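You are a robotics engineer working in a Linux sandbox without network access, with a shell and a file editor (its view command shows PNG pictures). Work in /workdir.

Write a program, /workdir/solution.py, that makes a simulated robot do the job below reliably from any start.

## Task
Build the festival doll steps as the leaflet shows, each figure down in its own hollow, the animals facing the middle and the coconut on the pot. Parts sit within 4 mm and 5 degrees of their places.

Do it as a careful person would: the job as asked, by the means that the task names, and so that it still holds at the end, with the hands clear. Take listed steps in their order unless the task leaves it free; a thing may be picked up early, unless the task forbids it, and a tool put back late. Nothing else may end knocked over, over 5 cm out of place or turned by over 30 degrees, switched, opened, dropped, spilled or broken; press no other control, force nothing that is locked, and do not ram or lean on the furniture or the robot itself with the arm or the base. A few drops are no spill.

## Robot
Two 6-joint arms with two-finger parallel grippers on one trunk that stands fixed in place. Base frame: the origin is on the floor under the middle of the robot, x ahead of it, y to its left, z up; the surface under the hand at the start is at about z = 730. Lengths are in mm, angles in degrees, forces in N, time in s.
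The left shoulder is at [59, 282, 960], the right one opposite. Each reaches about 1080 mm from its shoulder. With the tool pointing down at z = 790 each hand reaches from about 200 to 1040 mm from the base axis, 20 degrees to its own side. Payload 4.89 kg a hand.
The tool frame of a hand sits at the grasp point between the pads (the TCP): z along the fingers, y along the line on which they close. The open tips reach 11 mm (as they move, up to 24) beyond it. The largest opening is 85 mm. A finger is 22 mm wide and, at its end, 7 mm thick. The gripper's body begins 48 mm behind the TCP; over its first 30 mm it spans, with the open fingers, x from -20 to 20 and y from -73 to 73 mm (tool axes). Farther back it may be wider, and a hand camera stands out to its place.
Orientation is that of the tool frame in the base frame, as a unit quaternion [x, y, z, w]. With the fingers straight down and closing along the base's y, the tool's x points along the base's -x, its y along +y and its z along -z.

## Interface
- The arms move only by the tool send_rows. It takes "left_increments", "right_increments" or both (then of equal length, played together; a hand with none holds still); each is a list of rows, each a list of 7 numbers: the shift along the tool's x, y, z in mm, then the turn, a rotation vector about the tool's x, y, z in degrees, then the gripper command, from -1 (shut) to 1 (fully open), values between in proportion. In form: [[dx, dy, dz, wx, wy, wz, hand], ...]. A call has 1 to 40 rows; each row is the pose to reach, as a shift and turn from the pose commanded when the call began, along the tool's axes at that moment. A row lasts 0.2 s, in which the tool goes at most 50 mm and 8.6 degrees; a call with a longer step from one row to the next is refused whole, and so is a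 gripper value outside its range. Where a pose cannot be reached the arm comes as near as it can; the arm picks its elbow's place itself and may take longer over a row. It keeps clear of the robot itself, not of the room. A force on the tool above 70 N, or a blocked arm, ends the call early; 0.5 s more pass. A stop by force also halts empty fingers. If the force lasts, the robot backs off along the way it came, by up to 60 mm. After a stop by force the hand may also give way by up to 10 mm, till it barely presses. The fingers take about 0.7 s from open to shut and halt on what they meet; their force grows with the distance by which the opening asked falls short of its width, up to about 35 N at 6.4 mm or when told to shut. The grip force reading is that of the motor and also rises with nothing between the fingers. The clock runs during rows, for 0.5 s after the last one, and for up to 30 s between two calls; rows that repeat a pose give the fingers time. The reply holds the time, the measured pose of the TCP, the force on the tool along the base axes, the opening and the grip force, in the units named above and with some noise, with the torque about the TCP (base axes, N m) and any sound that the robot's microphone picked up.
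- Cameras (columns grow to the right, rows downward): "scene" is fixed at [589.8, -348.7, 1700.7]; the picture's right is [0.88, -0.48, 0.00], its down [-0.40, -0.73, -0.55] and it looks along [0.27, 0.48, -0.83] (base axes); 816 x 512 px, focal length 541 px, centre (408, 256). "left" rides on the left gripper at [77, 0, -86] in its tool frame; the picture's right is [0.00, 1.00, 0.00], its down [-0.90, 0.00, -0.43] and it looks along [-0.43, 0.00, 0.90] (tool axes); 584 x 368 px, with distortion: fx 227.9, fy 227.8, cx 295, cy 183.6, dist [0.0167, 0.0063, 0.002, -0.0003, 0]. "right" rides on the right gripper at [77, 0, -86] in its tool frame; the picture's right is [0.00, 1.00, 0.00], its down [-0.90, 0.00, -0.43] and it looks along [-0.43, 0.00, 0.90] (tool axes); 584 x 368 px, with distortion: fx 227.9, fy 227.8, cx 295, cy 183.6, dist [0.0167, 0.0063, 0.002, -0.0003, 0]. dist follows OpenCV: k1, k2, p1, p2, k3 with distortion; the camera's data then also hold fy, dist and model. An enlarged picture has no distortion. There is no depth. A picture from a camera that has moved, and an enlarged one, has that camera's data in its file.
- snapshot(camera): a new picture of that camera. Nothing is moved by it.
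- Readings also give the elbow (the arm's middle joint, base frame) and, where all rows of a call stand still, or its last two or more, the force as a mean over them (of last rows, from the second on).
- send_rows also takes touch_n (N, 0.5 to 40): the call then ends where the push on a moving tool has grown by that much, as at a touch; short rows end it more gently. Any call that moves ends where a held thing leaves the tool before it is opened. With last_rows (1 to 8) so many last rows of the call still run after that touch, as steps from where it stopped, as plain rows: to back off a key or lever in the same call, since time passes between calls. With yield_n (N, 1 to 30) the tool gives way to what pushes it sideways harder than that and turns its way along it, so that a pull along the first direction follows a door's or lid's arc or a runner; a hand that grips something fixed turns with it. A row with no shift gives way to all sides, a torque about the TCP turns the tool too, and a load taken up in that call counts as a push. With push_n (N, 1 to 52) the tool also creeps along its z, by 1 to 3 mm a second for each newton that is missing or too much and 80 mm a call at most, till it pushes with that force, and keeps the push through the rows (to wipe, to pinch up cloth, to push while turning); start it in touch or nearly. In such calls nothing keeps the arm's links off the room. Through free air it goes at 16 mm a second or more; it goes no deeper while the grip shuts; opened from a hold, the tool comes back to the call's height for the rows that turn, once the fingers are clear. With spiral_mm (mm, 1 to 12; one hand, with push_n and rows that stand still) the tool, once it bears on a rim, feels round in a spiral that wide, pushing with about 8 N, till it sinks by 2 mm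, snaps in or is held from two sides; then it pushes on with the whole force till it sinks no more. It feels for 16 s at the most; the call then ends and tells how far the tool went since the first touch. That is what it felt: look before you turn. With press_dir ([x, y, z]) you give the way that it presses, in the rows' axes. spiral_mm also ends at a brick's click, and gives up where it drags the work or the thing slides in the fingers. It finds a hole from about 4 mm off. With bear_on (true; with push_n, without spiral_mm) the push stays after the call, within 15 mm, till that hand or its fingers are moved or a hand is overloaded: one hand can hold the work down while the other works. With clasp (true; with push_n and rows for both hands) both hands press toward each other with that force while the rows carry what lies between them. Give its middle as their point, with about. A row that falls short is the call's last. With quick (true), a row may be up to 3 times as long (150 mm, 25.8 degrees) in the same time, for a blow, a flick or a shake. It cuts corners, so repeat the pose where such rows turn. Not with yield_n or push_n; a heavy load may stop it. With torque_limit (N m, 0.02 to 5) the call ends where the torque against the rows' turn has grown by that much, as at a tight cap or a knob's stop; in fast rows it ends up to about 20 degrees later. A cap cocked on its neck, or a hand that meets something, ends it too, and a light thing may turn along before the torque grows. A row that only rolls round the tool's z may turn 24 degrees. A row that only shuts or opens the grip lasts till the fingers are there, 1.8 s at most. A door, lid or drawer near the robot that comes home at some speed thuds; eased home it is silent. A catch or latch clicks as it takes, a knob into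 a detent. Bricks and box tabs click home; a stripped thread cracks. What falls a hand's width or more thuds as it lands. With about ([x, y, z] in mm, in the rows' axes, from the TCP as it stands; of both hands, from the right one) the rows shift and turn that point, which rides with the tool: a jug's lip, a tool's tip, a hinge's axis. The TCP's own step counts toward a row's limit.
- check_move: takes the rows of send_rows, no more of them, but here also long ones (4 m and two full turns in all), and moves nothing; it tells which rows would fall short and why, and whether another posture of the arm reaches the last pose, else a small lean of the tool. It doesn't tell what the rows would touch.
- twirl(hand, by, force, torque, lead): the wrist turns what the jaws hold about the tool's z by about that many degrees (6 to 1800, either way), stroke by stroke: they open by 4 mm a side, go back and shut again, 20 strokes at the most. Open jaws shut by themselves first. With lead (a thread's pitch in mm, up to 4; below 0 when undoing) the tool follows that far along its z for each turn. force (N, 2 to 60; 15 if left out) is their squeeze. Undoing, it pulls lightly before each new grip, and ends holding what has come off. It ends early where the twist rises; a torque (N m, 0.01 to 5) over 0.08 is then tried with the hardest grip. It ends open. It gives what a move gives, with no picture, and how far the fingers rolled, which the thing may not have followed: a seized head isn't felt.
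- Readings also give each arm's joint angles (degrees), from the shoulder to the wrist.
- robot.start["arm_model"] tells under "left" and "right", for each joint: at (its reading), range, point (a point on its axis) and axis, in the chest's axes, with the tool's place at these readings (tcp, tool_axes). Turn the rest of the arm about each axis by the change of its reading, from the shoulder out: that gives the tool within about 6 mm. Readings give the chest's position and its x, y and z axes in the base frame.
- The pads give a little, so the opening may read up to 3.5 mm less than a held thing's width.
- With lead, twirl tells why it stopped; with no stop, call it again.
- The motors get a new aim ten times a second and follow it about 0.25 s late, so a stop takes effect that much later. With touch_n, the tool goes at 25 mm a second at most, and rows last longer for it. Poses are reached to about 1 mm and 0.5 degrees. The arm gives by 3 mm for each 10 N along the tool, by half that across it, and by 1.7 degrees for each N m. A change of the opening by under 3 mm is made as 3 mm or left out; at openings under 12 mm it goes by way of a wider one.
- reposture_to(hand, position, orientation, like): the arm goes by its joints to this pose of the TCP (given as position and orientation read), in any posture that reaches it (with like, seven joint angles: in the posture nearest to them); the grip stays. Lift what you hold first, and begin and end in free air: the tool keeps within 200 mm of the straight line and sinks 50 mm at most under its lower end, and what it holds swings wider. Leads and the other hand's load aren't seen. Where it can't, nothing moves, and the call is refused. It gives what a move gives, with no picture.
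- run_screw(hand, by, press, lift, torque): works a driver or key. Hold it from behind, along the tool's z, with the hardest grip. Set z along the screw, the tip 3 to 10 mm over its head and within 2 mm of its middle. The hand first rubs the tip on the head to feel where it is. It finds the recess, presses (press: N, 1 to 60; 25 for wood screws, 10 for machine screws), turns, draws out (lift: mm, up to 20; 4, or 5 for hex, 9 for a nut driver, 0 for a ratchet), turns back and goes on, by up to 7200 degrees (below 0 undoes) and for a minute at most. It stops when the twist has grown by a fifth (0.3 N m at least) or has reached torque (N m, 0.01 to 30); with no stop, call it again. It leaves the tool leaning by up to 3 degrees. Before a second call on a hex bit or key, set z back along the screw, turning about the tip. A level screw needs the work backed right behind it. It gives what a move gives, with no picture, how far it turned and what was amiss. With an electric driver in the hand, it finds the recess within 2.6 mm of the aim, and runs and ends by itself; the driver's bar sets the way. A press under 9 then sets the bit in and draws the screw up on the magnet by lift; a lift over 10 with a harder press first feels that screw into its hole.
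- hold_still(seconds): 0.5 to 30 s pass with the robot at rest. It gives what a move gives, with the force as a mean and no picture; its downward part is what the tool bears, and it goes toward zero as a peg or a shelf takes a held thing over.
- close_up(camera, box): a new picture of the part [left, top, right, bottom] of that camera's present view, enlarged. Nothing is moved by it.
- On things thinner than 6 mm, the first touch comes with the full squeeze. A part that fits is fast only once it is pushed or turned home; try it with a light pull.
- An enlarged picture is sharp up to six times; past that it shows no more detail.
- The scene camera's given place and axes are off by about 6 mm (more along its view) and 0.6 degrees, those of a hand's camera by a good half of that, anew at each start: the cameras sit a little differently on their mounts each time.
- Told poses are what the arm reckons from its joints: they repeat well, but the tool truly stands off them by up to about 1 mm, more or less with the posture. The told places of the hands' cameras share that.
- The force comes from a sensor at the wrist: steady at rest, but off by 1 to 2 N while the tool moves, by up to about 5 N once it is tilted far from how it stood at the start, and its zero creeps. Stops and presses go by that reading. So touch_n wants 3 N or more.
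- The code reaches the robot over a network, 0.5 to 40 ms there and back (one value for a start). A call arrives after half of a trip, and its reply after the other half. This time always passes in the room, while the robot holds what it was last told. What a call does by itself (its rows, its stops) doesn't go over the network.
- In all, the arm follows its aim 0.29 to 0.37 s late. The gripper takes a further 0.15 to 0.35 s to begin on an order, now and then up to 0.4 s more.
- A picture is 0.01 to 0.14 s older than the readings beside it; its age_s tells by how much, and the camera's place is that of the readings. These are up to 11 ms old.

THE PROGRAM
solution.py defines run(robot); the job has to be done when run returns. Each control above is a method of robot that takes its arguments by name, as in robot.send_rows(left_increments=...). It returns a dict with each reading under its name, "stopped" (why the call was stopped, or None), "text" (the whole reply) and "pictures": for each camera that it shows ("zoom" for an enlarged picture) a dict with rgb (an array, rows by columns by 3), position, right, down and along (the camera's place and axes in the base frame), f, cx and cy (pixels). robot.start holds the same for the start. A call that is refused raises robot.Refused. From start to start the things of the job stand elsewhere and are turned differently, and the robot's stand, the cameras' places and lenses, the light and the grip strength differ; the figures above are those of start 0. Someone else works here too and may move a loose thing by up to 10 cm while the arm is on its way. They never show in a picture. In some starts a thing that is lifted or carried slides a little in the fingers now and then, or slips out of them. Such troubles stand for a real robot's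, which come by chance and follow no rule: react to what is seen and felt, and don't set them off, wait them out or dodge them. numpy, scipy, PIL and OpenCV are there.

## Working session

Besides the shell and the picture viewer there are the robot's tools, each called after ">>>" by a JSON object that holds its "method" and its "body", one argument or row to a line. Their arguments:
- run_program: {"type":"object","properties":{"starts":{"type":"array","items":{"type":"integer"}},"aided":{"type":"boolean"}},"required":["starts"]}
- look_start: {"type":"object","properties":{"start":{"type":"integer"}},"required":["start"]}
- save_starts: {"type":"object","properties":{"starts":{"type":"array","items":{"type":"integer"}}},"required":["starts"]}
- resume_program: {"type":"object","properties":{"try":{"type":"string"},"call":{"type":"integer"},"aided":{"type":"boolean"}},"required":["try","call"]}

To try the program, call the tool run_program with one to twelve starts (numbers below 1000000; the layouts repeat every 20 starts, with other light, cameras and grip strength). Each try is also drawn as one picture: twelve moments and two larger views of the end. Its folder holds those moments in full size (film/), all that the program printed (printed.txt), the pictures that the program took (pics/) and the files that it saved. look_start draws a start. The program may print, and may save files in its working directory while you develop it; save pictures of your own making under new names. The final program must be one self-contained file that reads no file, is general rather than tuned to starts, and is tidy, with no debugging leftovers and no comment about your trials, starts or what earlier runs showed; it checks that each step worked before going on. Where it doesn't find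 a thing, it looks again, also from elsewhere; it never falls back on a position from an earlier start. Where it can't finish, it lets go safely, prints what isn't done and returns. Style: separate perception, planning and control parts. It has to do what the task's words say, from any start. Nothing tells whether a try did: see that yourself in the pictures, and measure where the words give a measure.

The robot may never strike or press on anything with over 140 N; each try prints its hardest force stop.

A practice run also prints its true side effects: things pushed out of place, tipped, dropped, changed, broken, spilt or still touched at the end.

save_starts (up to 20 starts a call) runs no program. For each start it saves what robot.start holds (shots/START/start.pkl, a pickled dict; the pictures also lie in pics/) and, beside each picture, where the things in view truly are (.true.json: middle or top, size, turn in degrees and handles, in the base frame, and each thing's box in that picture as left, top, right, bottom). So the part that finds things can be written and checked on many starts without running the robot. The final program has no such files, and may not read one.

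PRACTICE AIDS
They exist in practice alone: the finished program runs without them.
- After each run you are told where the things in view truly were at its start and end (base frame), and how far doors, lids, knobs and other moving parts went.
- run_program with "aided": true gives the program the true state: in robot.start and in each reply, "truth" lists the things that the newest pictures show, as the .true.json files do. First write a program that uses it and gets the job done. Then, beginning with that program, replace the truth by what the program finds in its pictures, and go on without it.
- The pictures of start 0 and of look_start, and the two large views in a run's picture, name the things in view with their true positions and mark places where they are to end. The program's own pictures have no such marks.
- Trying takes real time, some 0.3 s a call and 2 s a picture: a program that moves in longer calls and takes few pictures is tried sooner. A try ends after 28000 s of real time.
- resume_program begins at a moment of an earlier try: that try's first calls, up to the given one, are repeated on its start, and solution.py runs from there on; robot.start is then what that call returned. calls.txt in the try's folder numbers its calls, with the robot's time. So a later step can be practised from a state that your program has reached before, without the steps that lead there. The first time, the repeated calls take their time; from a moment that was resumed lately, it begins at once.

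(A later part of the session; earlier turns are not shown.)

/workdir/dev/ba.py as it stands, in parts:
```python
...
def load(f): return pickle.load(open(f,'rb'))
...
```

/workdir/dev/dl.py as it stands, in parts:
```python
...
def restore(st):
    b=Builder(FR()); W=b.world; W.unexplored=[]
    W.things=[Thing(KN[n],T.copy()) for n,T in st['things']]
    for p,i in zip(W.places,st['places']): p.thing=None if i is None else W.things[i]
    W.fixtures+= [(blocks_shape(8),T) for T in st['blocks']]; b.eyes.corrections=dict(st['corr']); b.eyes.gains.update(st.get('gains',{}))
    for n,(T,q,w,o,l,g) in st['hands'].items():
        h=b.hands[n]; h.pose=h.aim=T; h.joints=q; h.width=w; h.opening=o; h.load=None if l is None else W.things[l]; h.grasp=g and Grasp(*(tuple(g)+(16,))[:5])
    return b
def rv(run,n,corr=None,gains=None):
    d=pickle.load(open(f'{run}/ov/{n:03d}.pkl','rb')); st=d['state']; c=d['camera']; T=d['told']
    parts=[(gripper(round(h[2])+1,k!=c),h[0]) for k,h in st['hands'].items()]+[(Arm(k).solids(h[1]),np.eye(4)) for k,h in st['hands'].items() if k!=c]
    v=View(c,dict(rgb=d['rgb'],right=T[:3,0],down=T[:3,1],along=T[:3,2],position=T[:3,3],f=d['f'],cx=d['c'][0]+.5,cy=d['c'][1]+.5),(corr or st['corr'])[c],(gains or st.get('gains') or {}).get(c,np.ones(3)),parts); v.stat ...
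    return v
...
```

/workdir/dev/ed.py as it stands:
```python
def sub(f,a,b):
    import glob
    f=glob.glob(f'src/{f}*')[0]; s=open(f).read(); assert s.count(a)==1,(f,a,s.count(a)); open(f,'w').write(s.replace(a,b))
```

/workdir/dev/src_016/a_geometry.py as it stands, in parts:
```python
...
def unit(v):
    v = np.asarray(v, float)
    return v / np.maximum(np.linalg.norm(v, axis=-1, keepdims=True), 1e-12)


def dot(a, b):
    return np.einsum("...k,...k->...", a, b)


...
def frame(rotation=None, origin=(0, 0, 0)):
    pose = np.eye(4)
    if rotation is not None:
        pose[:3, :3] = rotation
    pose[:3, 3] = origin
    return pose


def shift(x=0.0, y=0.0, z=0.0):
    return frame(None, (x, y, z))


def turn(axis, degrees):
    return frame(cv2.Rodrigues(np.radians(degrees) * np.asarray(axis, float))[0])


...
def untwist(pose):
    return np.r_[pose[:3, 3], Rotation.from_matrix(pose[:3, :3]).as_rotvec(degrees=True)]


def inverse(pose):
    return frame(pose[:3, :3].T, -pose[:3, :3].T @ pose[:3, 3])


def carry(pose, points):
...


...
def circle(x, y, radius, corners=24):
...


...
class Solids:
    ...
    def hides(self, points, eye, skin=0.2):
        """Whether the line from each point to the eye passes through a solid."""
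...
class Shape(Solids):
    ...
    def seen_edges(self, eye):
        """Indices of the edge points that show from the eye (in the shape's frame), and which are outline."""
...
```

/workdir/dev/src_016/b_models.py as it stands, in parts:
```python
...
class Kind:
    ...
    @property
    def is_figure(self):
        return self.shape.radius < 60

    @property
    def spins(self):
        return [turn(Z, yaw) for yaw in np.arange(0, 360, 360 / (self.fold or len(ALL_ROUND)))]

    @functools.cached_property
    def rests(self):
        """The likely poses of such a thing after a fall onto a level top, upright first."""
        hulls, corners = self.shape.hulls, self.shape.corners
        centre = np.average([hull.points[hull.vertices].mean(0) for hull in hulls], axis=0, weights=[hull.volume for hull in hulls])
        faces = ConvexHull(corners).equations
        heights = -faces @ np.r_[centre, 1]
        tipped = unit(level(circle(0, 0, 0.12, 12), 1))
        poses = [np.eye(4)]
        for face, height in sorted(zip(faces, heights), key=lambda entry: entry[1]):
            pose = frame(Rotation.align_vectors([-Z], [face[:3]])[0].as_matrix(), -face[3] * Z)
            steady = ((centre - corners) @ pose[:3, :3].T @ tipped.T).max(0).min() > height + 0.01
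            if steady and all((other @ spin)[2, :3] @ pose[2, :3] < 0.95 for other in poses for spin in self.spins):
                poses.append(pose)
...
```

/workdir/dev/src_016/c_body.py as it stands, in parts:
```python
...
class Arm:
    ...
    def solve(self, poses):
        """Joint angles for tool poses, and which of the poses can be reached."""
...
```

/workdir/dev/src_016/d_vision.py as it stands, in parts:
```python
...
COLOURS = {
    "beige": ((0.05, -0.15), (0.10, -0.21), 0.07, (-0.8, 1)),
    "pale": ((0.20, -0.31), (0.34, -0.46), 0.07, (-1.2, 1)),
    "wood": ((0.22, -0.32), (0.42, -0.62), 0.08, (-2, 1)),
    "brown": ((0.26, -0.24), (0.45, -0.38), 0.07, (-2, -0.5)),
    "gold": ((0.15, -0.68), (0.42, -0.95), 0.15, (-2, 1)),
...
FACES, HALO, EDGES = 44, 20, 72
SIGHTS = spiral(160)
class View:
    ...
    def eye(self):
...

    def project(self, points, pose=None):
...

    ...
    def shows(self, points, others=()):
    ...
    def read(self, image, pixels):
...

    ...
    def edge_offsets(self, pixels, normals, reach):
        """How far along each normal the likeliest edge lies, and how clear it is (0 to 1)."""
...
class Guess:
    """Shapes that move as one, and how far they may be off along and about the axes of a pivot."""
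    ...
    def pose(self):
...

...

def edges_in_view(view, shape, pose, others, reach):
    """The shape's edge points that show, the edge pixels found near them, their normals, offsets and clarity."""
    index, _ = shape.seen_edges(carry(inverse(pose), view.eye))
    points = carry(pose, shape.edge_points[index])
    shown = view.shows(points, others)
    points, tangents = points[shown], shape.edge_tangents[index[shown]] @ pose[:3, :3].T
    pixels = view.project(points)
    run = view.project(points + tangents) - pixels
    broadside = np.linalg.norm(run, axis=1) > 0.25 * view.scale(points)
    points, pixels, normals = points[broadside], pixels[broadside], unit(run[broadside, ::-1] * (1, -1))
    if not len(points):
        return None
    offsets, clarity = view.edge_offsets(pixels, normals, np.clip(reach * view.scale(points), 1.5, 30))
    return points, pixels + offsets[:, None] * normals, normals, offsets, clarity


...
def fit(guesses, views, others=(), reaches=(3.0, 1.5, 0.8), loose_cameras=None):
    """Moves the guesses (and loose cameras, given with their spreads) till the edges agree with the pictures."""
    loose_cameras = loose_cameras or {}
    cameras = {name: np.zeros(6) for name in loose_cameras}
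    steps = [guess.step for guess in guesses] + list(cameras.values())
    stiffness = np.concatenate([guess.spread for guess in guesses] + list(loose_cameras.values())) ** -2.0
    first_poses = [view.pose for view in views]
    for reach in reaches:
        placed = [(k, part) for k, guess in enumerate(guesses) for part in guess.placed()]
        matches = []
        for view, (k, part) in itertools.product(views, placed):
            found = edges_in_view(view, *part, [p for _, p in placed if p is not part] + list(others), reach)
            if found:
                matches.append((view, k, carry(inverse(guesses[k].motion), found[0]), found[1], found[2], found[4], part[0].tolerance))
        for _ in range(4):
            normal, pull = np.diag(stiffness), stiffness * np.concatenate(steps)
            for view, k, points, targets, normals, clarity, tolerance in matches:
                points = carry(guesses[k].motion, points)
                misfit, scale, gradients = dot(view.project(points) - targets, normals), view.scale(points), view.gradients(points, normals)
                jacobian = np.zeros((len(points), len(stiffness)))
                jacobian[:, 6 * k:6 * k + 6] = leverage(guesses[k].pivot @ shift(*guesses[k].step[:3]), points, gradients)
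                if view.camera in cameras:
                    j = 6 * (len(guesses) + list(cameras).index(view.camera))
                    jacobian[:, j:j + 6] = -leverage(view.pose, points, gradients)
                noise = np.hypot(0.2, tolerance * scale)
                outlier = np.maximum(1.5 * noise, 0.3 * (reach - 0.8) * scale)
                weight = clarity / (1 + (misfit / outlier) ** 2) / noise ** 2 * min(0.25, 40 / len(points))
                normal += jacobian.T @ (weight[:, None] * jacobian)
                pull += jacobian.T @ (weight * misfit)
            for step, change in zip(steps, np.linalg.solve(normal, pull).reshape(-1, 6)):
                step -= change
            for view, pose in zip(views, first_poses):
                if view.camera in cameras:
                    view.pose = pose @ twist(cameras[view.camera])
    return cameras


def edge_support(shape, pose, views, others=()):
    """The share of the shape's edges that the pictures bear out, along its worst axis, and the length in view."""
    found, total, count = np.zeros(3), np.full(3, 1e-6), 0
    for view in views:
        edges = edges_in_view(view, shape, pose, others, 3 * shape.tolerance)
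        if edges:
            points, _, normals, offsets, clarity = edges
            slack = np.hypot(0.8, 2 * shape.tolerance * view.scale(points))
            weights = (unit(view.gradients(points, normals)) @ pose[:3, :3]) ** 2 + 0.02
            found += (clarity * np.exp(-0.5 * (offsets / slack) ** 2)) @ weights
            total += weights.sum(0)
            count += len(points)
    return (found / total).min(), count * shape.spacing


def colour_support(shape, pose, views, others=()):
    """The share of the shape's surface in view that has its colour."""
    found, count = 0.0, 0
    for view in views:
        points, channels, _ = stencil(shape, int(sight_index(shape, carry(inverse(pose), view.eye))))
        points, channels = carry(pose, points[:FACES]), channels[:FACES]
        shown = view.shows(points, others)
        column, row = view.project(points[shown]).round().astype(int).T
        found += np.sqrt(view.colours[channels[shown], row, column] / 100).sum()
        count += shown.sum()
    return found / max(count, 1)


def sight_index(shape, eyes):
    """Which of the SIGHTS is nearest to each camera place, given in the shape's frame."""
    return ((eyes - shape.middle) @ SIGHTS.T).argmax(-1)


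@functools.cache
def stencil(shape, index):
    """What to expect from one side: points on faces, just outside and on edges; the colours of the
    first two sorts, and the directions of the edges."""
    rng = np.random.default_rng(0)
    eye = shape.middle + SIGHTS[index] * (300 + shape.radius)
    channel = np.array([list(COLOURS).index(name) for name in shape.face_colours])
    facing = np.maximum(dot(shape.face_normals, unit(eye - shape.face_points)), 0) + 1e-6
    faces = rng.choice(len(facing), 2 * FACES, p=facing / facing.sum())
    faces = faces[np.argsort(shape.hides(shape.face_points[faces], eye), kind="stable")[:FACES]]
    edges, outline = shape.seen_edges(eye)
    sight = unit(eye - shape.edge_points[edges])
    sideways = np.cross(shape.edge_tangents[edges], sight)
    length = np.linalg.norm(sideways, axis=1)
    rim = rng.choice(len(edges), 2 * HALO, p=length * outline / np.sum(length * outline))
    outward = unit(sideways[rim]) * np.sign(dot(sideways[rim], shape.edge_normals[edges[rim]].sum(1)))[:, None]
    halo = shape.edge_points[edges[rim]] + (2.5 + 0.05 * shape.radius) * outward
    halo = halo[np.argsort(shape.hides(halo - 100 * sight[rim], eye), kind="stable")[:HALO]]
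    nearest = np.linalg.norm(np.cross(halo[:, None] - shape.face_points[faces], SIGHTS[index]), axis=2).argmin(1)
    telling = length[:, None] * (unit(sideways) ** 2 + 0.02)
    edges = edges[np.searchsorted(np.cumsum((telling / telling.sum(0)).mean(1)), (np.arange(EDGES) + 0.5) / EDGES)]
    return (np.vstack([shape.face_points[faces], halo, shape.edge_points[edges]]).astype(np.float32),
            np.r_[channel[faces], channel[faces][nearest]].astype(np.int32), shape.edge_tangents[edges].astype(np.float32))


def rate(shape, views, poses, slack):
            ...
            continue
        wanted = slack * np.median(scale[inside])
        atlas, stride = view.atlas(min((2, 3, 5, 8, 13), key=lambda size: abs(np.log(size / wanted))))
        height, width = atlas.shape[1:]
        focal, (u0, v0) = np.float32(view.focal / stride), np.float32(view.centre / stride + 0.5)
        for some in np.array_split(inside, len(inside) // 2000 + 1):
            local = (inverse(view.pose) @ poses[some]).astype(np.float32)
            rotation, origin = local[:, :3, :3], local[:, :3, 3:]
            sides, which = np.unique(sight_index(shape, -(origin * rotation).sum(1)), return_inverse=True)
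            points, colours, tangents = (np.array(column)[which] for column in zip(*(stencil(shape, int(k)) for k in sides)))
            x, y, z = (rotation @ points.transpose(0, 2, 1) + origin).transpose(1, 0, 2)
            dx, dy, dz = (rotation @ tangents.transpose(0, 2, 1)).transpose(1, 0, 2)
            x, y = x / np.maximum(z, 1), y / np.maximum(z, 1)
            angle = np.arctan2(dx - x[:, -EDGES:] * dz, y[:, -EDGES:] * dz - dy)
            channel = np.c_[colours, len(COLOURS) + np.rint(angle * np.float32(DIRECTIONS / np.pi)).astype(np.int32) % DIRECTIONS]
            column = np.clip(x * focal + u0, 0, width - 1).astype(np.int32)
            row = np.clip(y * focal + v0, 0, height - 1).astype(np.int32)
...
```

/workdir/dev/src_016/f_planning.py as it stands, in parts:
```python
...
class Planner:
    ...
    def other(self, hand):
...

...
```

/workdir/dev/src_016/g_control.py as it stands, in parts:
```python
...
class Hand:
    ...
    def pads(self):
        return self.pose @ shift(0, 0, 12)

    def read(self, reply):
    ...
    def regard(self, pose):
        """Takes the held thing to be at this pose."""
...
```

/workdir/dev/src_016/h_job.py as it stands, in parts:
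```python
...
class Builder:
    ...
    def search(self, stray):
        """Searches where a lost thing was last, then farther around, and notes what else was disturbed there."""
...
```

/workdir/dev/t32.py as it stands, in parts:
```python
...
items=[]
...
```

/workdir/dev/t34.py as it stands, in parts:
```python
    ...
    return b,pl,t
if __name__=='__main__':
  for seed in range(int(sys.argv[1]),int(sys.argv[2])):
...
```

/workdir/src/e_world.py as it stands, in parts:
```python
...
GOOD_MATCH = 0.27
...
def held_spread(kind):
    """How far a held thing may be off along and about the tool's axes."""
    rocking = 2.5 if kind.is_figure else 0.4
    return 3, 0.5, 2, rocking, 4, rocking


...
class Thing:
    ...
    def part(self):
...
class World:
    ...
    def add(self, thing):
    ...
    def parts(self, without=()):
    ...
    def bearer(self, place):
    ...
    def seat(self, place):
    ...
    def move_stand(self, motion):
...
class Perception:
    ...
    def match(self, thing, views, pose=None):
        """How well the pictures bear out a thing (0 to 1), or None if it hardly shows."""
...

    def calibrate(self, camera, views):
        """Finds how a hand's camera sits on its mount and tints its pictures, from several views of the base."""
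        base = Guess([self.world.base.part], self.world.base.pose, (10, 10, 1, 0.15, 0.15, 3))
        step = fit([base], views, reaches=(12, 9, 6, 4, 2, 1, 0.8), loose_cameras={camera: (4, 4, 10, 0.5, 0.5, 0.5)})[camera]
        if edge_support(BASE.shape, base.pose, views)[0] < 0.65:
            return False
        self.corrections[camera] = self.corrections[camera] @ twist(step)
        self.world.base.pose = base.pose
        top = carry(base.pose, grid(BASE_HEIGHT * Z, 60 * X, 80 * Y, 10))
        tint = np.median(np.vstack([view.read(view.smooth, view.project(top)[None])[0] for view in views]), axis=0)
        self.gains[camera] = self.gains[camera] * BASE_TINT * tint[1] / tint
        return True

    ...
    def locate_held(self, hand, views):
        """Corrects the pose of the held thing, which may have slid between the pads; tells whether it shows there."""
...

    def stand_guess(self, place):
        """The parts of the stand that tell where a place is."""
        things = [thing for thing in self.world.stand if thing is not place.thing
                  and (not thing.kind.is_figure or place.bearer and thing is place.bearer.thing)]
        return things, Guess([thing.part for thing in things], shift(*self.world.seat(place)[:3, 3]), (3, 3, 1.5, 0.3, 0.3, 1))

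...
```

View /workdir/view/a.png

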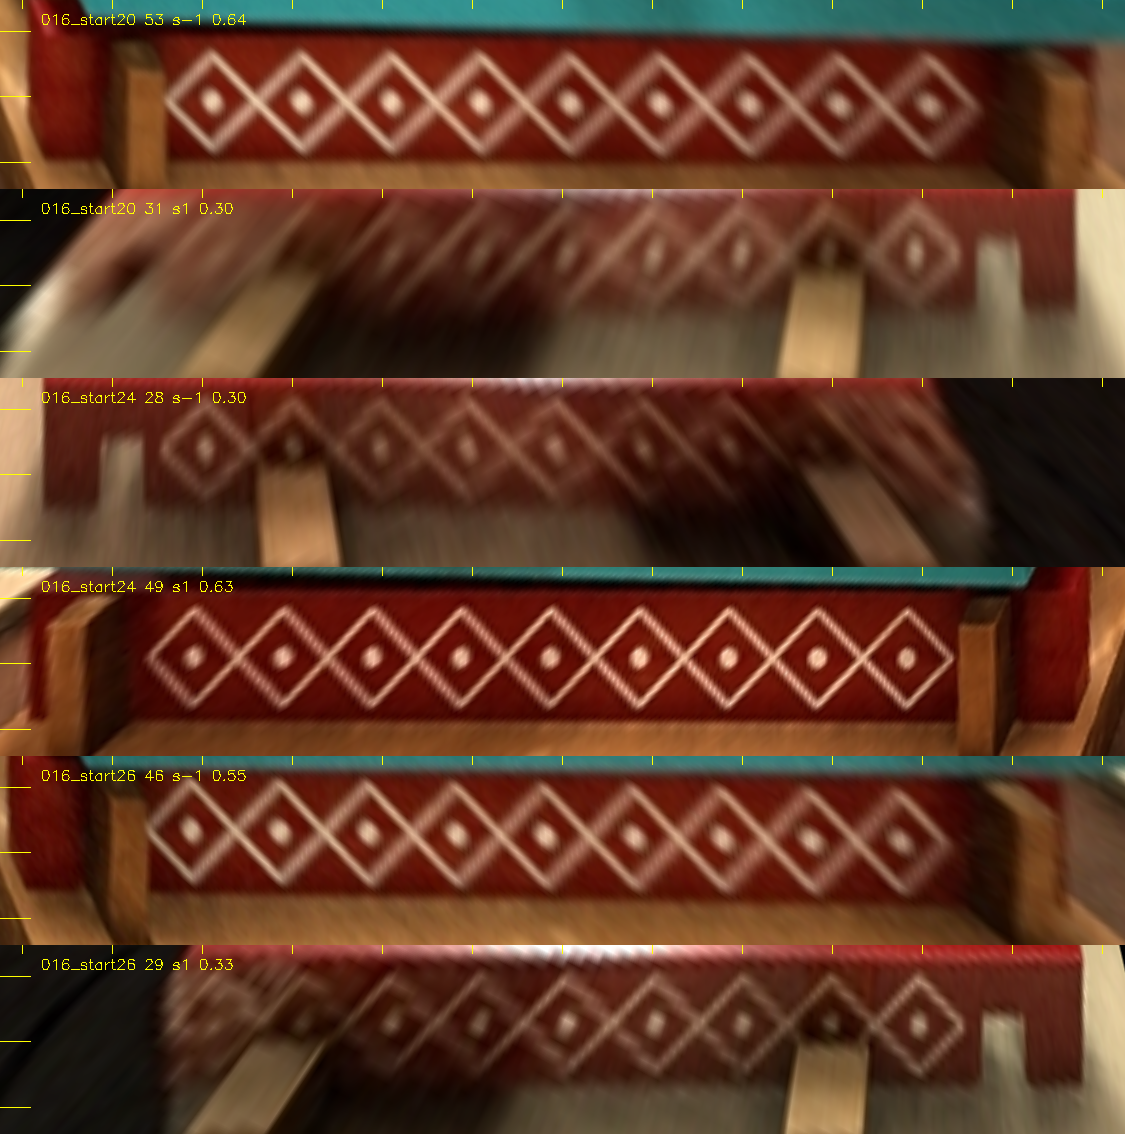

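```bash
cd /workdir; cat > /tmp/e1.py <<'E'
exec(open('dev/ed.py').read())
sub('d','''    """The shape's edge points that show, the edge pixels found near them, their normals, offsets and clarity."""
    index, _ = shape.seen_edges(carry(inverse(pose), view.eye))
    points = carry(pose, shape.edge_points[index])
    shown = view.shows(points, others)
    points, tangents = points[shown], shape.edge_tangents[index[shown]] @ pose[:3, :3].T
    pixels = view.project(points)
    run = view.project(points + tangents) - pixels
    broadside = np.linalg.norm(run, axis=1) > 0.25 * view.scale(points)
    points, pixels, normals = points[broadside], pixels[broadside], unit(run[broadside, ::-1] * (1, -1))
    if not len(points):
        return None
    offsets, clarity = view.edge_offsets(pixels, normals, np.clip(reach * view.scale(points), 1.5, 30))
    return points, pixels + offsets[:, None] * normals, normals, offsets, clarity
''','''    """The shape's edge points that show, with what the picture has near them, or None."""
    index, _ = shape.seen_edges(carry(inverse(pose), view.eye))
    index = index[view.shows(carry(pose, shape.edge_points[index]), others)]
    points = carry(pose, shape.edge_points[index])
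    pixels = view.project(points)
    run = view.project(points + shape.edge_tangents[index] @ pose[:3, :3].T) - pixels
    broadside = np.linalg.norm(run, axis=1) > 0.25 * view.scale(points)
    index, points, pixels, normals = index[broadside], points[broadside], pixels[broadside], unit(run[broadside, ::-1] * (1, -1))
    if not len(points):
        return None
    offsets, clarity = view.edge_offsets(pixels, normals, np.clip(reach * view.scale(points), 1.5, 30))
    outward = np.sign(dot(view.gradients(points, normals), shape.edge_normals[index].sum(1) @ pose[:3, :3].T))
    return Edges(points, normals, outward, pixels + offsets[:, None] * normals, offsets, clarity)
''')
sub('d','''def edges_in_view(''','''Edges = collections.namedtuple("Edges", "points normals outward found offsets clarity")


def edges_in_view(''')
sub('d','''    """Moves the guesses (and loose cameras, given with their spreads) till the edges agree with the pictures."""''',
'''    """Moves the guesses (and loose cameras, given with their spreads) till the edges agree with the pictures.
    Outlines may look a little swollen or shrunk, so the size of a thin thing tells little of its distance."""''')
sub('d','''            found = edges_in_view(view, *part, [p for _, p in placed if p is not part] + list(others), reach)
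            if found:
                matches.append((view, k, carry(inverse(guesses[k].motion), found[0]), found[1], found[2], found[4], part[0].tolerance))
''','''            if edges := edges_in_view(view, *part, [p for _, p in placed if p is not part] + list(others), reach):
                matches.append((view, k, carry(inverse(guesses[k].motion), edges.points), edges, part[0].tolerance))
''')
sub('d','''            for view, k, points, targets, normals, clarity, tolerance in matches:
                points = carry(guesses[k].motion, points)
                misfit, scale, gradients = dot(view.project(points) - targets, normals), view.scale(points), view.gradients(points, normals)
''','''            for view, k, points, edges, tolerance in matches:
                points = carry(guesses[k].motion, points)
                misfit = dot(view.project(points) - edges.found, edges.normals)
                scale, gradients = view.scale(points), view.gradients(points, edges.normals)
''')
sub('d','''                weight = clarity / (1 + (misfit / outlier) ** 2) / noise ** 2 * min(0.25, 40 / len(points))
                normal += jacobian.T @ (weight[:, None] * jacobian)
                pull += jacobian.T @ (weight * misfit)
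''','''                weight = edges.clarity / (1 + (misfit / outlier) ** 2) / noise ** 2 * min(0.25, 40 / len(points))
                swelling = edges.outward[:, None] * np.c_[1.5 * tolerance * scale, np.full(len(points), 0.4)]
                weighted, swollen = weight[:, None] * jacobian, weight[:, None] * swelling
                weighted -= swollen @ np.linalg.solve(np.eye(2) + swelling.T @ swollen, swelling.T @ weighted)
                normal += weighted.T @ jacobian
                pull += weighted.T @ misfit
''')
sub('d','''    """The share of the shape's edges that the pictures bear out, along its worst axis, and the length in view."""
    found, total, count = np.zeros(3), np.full(3, 1e-6), 0
    for view in views:
        edges = edges_in_view(view, shape, pose, others, 3 * shape.tolerance)
        if edges:
            points, _, normals, offsets, clarity = edges
            slack = np.hypot(0.8, 2 * shape.tolerance * view.scale(points))
            weights = (unit(view.gradients(points, normals)) @ pose[:3, :3]) ** 2 + 0.02
            found += (clarity * np.exp(-0.5 * (offsets / slack) ** 2)) @ weights
            total += weights.sum(0)
            count += len(points)
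    return (found / total).min(), count * shape.spacing
''','''    """The share of the shape's edges that the pictures bear out, along its worst axis, and the length in view."""
    found, total = np.zeros(3), np.full(3, 1e-6)
    for view in views:
        if edges := edges_in_view(view, shape, pose, others, 3 * shape.tolerance):
            slack = np.hypot(0.8, 2 * shape.tolerance * view.scale(edges.points))
            weights = (unit(view.gradients(edges.points, edges.normals)) @ pose[:3, :3]) ** 2
            found += (edges.clarity * np.exp(-0.5 * (edges.offsets / slack) ** 2)) @ weights
            total += weights.sum(0)
    blend = max(0.02, 6 / total.sum())
    return ((found + blend * found.sum()) / (total + blend * total.sum())).min(), total.sum() * shape.spacing
''')
sub('d','''        points, channels, _ = stencil(shape, int(sight_index(shape, carry(inverse(pose), view.eye))))
        points, channels = carry(pose, points[:FACES]), channels[:FACES]
        shown = view.shows(points, others)
''','''        eye = carry(inverse(pose), view.eye)
        facing = np.cumsum(np.maximum(dot(shape.face_normals, unit(eye - shape.face_points)), 0))
        some = np.searchsorted(facing, (np.arange(2 * FACES) + 0.5) / (2 * FACES) * facing[-1])
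        points, channels = carry(pose, shape.face_points[some]), channels_of(shape)[some]
        shown = view.shows(points, others) & ~shape.hides(shape.face_points[some], eye)
''')
sub('d','''def colour_support(''','''@functools.cache
def channels_of(shape):
    return np.array([list(COLOURS).index(name) for name in shape.face_colours])


def colour_support(''')
sub('d','''    channel = np.array([list(COLOURS).index(name) for name in shape.face_colours])
    facing = np.maximum(dot(shape.face_normals, unit(eye - shape.face_points)), 0) + 1e-6''','''    channel = channels_of(shape)
    facing = np.maximum(dot(shape.face_normals, unit(eye - shape.face_points)), 0) + 1e-6''')
sub('d','''def sight_index(shape, eyes):
    """Which of the SIGHTS is nearest to each camera place, given in the shape's frame."""
    return ((eyes - shape.middle) @ SIGHTS.T).argmax(-1)


''','')
sub('d','''np.unique(sight_index(shape, -(origin * rotation).sum(1)), return_inverse=True)''','''np.unique(((-(origin * rotation).sum(1) - shape.middle) @ SIGHTS.T).argmax(1), return_inverse=True)''')
sub('e','''    """How far a held thing may be off along and about the tool's axes."""
    rocking = 2.5 if kind.is_figure else 0.4
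    return 3, 0.5, 2, rocking, 4, rocking''','''    """How far a held thing may be off along and about the axes of the pads."""
    rocking = 2.5 if kind.is_figure else 0.4
    return 2, 0.5, 3, rocking, 4, rocking''')
sub('g','''        return self.pose @ shift(0, 0, 12)
''','''        """The frame between the pads, with y along the line of closing and z as nearly down as can be."""
        return self.pose @ shift(0, 0, 12) @ turn(Y, np.degrees(np.arctan2(-self.pose[2, 0], -self.pose[2, 2])))
''')
s=open('src/e_world.py').read()
s=s[:s.index('    def stand_guess(')]+'''    def fit_with_stand(self, place, thing, guesses, views, reaches):
        """Fits the stand about a place, along with the guesses for a thing. The first picture sets the frame."""
        world = self.world
        things = [other for other in world.stand if other is not thing
                  and (not other.kind.is_figure or place.bearer and other is place.bearer.thing)]
        stand = Guess([other.part for other in things], shift(*world.seat(place)[:3, 3]), (3, 3, 1.5, 0.3, 0.3, 1))
        loose = {view.camera: (1.5, 1.5, 1.5, 0.25, 0.25, 0.25) for view in views if view.camera != views[0].camera}
        fit(guesses + [stand], views, world.parts(things + [thing] * len(guesses)), reaches, loose)
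        world.move_stand(stand.motion)

    def measure(self, hand, place, views):
        """Corrects the poses of the held thing and of the stand; tells whether the pictures bear out each."""
        thing = hand.load
        self.fit_with_stand(place, thing, [], views, (6, 4, 2.5, 1.5) if len(views) > 1 else (4, 2.5))
        self.locate_held(hand, views)
        held = Guess([thing.part], hand.pads, held_spread(thing.kind))
        self.fit_with_stand(place, thing, [held], views, (2.5, 1.5, 0.8, 0.8))
        hand.regard(held.pose)
        return self.is_borne_out(thing, views), self.is_borne_out(self.world.bearer(place), views)

    def locate_placed(self, place, views):
        """Measures a thing on its place against the stand; tells whether it shows there."""
        thing = place.thing
        if len(views) > 1:
            self.fit_with_stand(place, thing, [], views, (4, 2.5, 1.5))
        guess = Guess([thing.part], thing.pose, (2, 2, 0.8, 0.5, 0.5, 3))
        self.fit_with_stand(place, thing, [guess], views, (3, 1.5, 0.8))
        thing.pose = guess.pose
        return self.is_borne_out(thing, views)
'''
open('src/e_world.py','w').write(s)
sub('e','''    def calibrate(self, camera, views):''','''    def is_borne_out(self, thing, views):
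        return (score := self.match(thing, views)) is None or score > GOOD_MATCH

    def calibrate(self, camera, views):''')
E
python3 /tmp/e1.py
cat > dev/t43.py <<'E'
# replay first measure calls with the present code. args: kinds-regex runs...
exec(open('dev/dl.py').read())
import re
for r in sorted(sum([glob.glob('runs/'+a) for a in sys.argv[2:]],[])):
    L=open(r+'/log.txt').read().split('\n'); place=None; seen=collections.Counter()
    for i,l in enumerate(L):
        if 'FILL' in l: place=l.split('FILL ')[1].rsplit(' ',1)[0]
        if ' measure ' not in l or not re.search(sys.argv[1],place): continue
        seen[place]+=1
        if seen[place]>1: continue
        j=i-1-(' inhand ' in L[i-1]); ns=[]
        while ' look ' in L[j]: ns.insert(0,int(L[j].split()[3])); j-=1
        vs=[rv(r,n) for n in ns]; b=restore(vs[0].state); W=b.world; pl=next(p for p in W.places if p.name==place); h=b.hands[vs[0].camera]; T=h.load.pose; S=W.seat(pl); t0=time.time()
        ok=b.eyes.measure(h,pl,vs); f=lambda a,c:np.r_[c[:3,3]-a[:3,3],untwist(c@inverse(a))[3:]].round(1)
        print(r[5:],place,len(vs),'%.2f'%(b.eyes.match(h.load,vs) or -1),f(T,h.load.pose),'seat',f(S,W.seat(pl))[:3],'| was',l.split('] ')[1].split()[0],re.search(r'held (\[.*?\])',l)[1])
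E
python3 dev/t43.py 'apron|arch' '016*' 013_start17
```

```text
013_start17 arch 2 0.47 [-1.4  5.  -6.   4.2  0.4 -0.3] seat [-0.6 -0.1 -0.2] | was 0.49 [-1.2 5.0 -6.4 4.3 0.3 -0.2]
013_start17 apron 2 0.48 [ 0.3  0.6  2.5 -0.5 -1.3  0.1] seat [-0.5 -1.4  0.9] | was 0.49 [0.3 0.6 3.7 -0.2 -1.2 0.0]
016_start20 arch 2 0.49 [ 0.   2.7  0.3  0.4 -0.7  0.1] seat [ 0.4 -1.7 -0.7] | was 0.43 [-0.6 2.7 0.9 0.1 -0.4 -0.2]
016_start20 apron 2 0.39 [ 1.1  0.8  5.4  0.2 -0.7  0.4] seat [-0.1  0.8 -1.2] | was 0.2 [0.3 0.8 0.2 3.2 1.1 -0.1]
016_start21 arch 2 0.53 [-0.5  1.9 -6.3  3.1 -0.  -0.3] seat [-0.1 -0.1 -1.3] | was 0.55 [0.2 2.3 -6.7 3.3 -0.2 -0.0]
016_start21 apron 2 0.47 [ 0.6  2.4  8.1 -0.1 -1.7 -0.1] seat [ 0.2 -0.3  1. ] | was 0.18 [0.2 10.9 -6.3 3.0 0.2 0.4]
016_start23 arch 2 0.60 [-0.7  1.4  1.2 -0.1  0.1 -0.1] seat [-0.2 -0.2 -0.3] | was 0.61 [-0.6 1.3 0.9 -0.1 0.1 -0.1]
016_start23 apron 2 0.49 [ 0.9  0.7  3.2 -0.7 -1.3  0.1] seat [-0.3 -0.3  0.5] | was 0.16 [0.9 9.7 -10.9 -9.2 0.3 -0.3]
016_start24 arch 2 0.61 [-0.  -2.1  0.6  0.1  0.1 -0.3] seat [ 0.3 -0.8 -0.4] | was 0.43 [0.4 -1.4 0.3 0.0 -0.1 -0.2]
016_start24 apron 2 0.46 [ 0.9 -0.2  5.2 -0.1 -1.4 -0.4] seat [ 0.1 -0.7  0.5] | was 0.45 [1.1 0.4 4.7 0.1 -1.4 -0.3]
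016_start26 arch 2 0.54 [-0.2  4.5  0.8  0.3 -0.3 -0.3] seat [ 0.1  0.3 -1.1] | was 0.44 [-0.0 4.9 0.7 0.1 -0.4 -0.4]
016_start26 apron 2 0.42 [ 0.6  0.8  2.4 -0.1 -1.3 -0.1] seat [-0.6 -0.3  1.2] | was 0.43 [0.6 1.1 2.5 -0.2 -1.3 -0.2]
016_start27 arch 2 0.54 [-0.2 -1.4  1.1  0.1 -0.1  0.3] seat [0.5 0.5 0.3] | was 0.36 [0.2 -1.2 0.7 -0.0 -0.1 0.1]
016_start27 apron 2 0.40 [ 0.8 -1.5 -8.4  0.2 -1.2 -0.4] seat [-1.9 -0.8  0.6] | was 0.12 [0.5 7.4 -19.3 -0.8 0.3 -0.5]
016_start28 arch 2 0.58 [-1.   0.7  1.1  0.4  0.2  0.4] seat [ 0.5  0.2 -1.7] | was 0.36 [-0.8 0.7 0.2 0.6 0.1 0.3]
016_start28 apron 2 0.55 [ 0.1  0.6  3.1 -1.1 -1.1 -0.3] seat [-0.6 -0.4  0.7] | was 0.15 [0.6 12.8 -10.5 -9.6 0.9 -0.7]
016_start29 arch 2 0.57 [-0.3  9.8 -1.7  0.   0.4  0.2] seat [ 0.5 -0.6 -0.8] | was 0.63 [0.7 11.1 -1.4 -0.1 -0.0 0.3]
016_start29 apron 2 0.45 [ 0.6  0.5  3.5 -0.3 -1.1  0.3] seat [ 0.3  1.  -0.8] | was 0.15 [0.0 -5.0 -8.1 9.2 -0.4 0.4]
016_start31 arch 2 0.50 [-1.5  0.3 -0.   0.   0.6 -0.2] seat [-0.2 -0.4 -1.6] | was 0.51 [-0.5 0.8 -0.6 0.2 0.1 0.1]
016_start31 apron 2 0.37 [ 0.2 -4.3  4.8 -0.7 -1.3  0.4] seat [ 0.  -0.6  0.6] | was 0.16 [-0.3 -6.1 -3.9 -6.3 0.3 0.1]
016_start36 arch 2 0.59 [-1.   3.9  0.6 -0.4  0.1 -0.2] seat [ 0.6 -1.  -1.2] | was 0.56 [-0.7 3.9 0.2 -0.3 0.0 -0.1]
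016_start36 apron 2 0.38 [ 1.  -1.3  5.3 -0.5 -1.5  0.5] seat [-0.3  0.9 -0.2] | was 0.12 [0.2 -1.1 3.5 1.0 -0.4 0.3]
```

```bash
cd /workdir; python3 - <<'E'
import json,glob
f=sorted(glob.glob('shots/0/**/*.true.json',recursive=True))
seen=set()
for g in f:
    d=json.load(open(g)); d=d if isinstance(d,list) else d.get('things',d)
    for t in d:
        k=t['name'].split()[-1]
        if t['name'] not in seen: seen.add(t['name']); print({a:b for a,b in t.items() if a not in('box',)})
E
cat dev/t32.py
```

```text
{'name': 'grooved stand base', 'centre': [839.0, 234.0, 739.0], 'size': [240.0, 245.0, 18.0], 'yaw': -87.0, 'tilt': 0, 'foot_top_z': [730.0, 748.0]}
{'name': 'stepped side', 'centre': [911.0, 527.0, 805.0], 'size': [174.0, 8.0, 133.0], 'yaw': -88.0, 'tilt': 0, 'foot_top_z': [738.0, 871.0]}
{'name': 'patterned apron', 'centre': [872.0, 526.0, 752.0], 'size': [232.0, 7.0, 29.0], 'yaw': -88.0, 'tilt': 0, 'foot_top_z': [738.0, 767.0]}
{'name': 'painted arch', 'centre': [986.0, -69.0, 795.0], 'size': [232.0, 7.0, 115.0], 'yaw': -82.0, 'tilt': 0, 'foot_top_z': [738.0, 853.0]}
{'name': 'stand tread', 'centre': [674.0, 517.0, 743.0], 'size': [232.0, 50.0, 11.0], 'yaw': -88.0, 'tilt': 0, 'foot_top_z': [738.0, 749.0]}
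{'name': 'toy parrot', 'centre': [894.0, -81.0, 764.0], 'size': [42.0, 33.0, 52.0], 'yaw': 8.0, 'tilt': 0, 'foot_top_z': [738.0, 790.0]}
{'name': 'toy pot', 'centre': [731.0, -164.0, 756.0], 'size': [40.0, 40.0, 37.0], 'yaw': -82.0, 'tilt': 0, 'foot_top_z': [738.0, 775.0]}
{'name': 'toy elephant', 'centre': [822.0, -212.0, 761.0], 'size': [44.0, 33.0, 46.0], 'yaw': -172.0, 'tilt': 0, 'foot_top_z': [738.0, 784.0]}
{'name': 'toy tower', 'centre': [888.0, -21.0, 767.0], 'size': [33.0, 33.0, 59.0], 'yaw': -82.0, 'tilt': 0, 'foot_top_z': [738.0, 797.0]}
{'name': 'toy cow', 'centre': [809.0, -93.0, 765.0], 'size': [44.0, 33.0, 54.0], 'yaw': 8.0, 'tilt': 0, 'foot_top_z': [738.0, 792.0]}
{'name': 'toy drum', 'centre': [715.0, -45.0, 761.0], 'size': [33.0, 33.0, 46.0], 'yaw': -82.0, 'tilt': 0, 'foot_top_z': [738.0, 784.0]}
exec(open('dev/t29.py').read().split("if __name__")[0])
P=dict(bw=16.2,sw=17.0,hw=14.0,ew=17.6,lw=14,tw=6.5,sx0=-11.5,sx1=3,sz0=26.5,sz1=44,bx=-3,bz=31.3,brx=16.8,brz=12.2,hx=13.7,hz=37.2,hr=9.1,ex=9.8,ez=36.4,erx=4.3,erz=7,l0=-13,l1=-6.3,l2=2,l3=8.7,t0=19,t1=23,tz=15.5)
def mk(p):
    g=type('P',(),p)
    return Shape([foot("yellow"),("grey", box(g.l0,g.l1,-g.lw/2,g.lw/2, 8, 22)), ("grey", box(g.l2,g.l3,-g.lw/2,g.lw/2, 8, 22)),
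        ("grey", prism(oval(g.bx,g.bz,g.brx,g.brz), g.bw)),("red", box(g.sx0,g.sx1,-g.sw/2,g.sw/2,g.sz0,g.sz1)),
        ("grey", prism(oval(g.hx,g.hz,g.hr,g.hr), g.hw)),("pink", prism(oval(g.ex,g.ez,g.erx,g.erz), g.ew)),
        ("grey", prism([(17.5, 30), (22.5, 34), (g.t1,g.tz), (g.t0,g.tz)], g.tw))])
items=[]
r='runs/015_start13'; b=restore(endstate(r)); t=min(b.world.all(ELEPHANT),key=lambda t:t.middle[0])
for k in (27,28,29,30): items.append([rv(r,k),t.pose])
for sc,d,k,v,t,b in best_views('runs/014_start13',ELEPHANT)[:5]: items.append([v,t.pose])
def score(s,upd=False):
    tot=0
    for it in items:
        v,T=it; g=Guess([(s,T)],T@shift(0,0,20),(3,3,.5,.3,.3,8)); fit([g],[v],(),(2,1,.8) if upd else (1,))
        if upd: it[1]=g.pose
        p,_,n,o,c=edges_in_view(v,s,g.pose,(),1.0); tot+=np.mean(c*np.exp(-.5*(o/v.scale(p)/.35)**2))
    return tot/len(items)
score(mk(P),True); best=score(mk(P),True); print(best)
for step in (.6,.4,.25):
    for k in P:
        for sg in (1,-1):
            ok=False
            for _ in range(3):
                q=dict(P); q[k]=round(q[k]+sg*step,2)
                if q['sw']<q['bw']+.3 or q['ew']<q['hw']+.5: break
                sc=score(mk(q))
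                if sc>best+.001: best=sc; P=q; ok=True
                else: break
            if ok: break
    score(mk(P),True); best=score(mk(P)); print(round(best,3),P,flush=True)
K=Kind('e',mk(P),1); row=[crop(v,Thing(K,T),380) for v,T in items[:8]]
cv2.imwrite('view/a.png',np.vstack([np.hstack(row[:4]),np.hstack(row[4:])]))
```

```bash
cd /workdir; cat > dev/t44.py <<'E'
exec(open('dev/dl.py').read())
import re
def measured(r,want):
    L=open(r+'/log.txt').read().split('\n'); place=None
    for i,l in enumerate(L):
        if 'FILL' in l: place=l.split('FILL ')[1].rsplit(' ',1)[0]
        if ' measure ' not in l or place!=want: continue
        j=i-1-(' inhand ' in L[i-1]); ns=[]
        while ' look ' in L[j]: ns.insert(0,int(L[j].split()[3])); j-=1
        vs=[rv(r,n) for n in ns]; b=restore(vs[0].state); pl=next(p for p in b.world.places if p.name==place); h=b.hands[vs[0].camera]
        b.eyes.measure(h,pl,vs); return b,h,vs
def resid(v,t,others,z=3):
    e=edges_in_view(v,*t.part,others,1.0); u=v.project(e.points); lo=np.maximum(u.min(0)-12,0).astype(int); hi=np.minimum(u.max(0)+12,v.size).astype(int)
    im=np.clip(v.rgb*(255/np.percentile(v.rgb.max(2),90)),0,255).astype('u1')[lo[1]:hi[1],lo[0]:hi[0],::-1]; im=cv2.resize(im,None,fx=z,fy=z,interpolation=cv2.INTER_CUBIC)
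    for a,f,c,o in zip(u,e.found,e.clarity,e.offsets):
        cv2.circle(im,tuple(int(x*16) for x in (a-lo+.5)*z),20,(0,255,0) if c*np.exp(-.5*(o/.85)**2)>.5 else (255,0,255),-1,cv2.LINE_AA,4)
    return im
if __name__=='__main__':
    ims=[]
    for s in sys.argv[2:]:
        b,h,vs=measured('runs/'+s,sys.argv[1]); t=h.load; o=b.world.parts([t])
        print([ (round(edge_support(*t.part,[v],o)[0],2),round(colour_support(*t.part,[v],o),2)) for v in vs])
        im=resid(vs[-1],t,o); c=np.zeros((620,760,3),'u1'); c[:im.shape[0],:im.shape[1]]=im[:620,:760]; ims.append(c)
    cv2.imwrite('view/a.png',np.hstack(ims))
E
python3 dev/t44.py apron 016_start31 016_start36
```

```text
[(np.float64(0.67), np.float64(0.74)), (np.float64(0.58), np.float64(0.55))]
[(np.float64(0.8), np.float64(0.62)), (np.float64(0.64), np.float64(0.57))]
```

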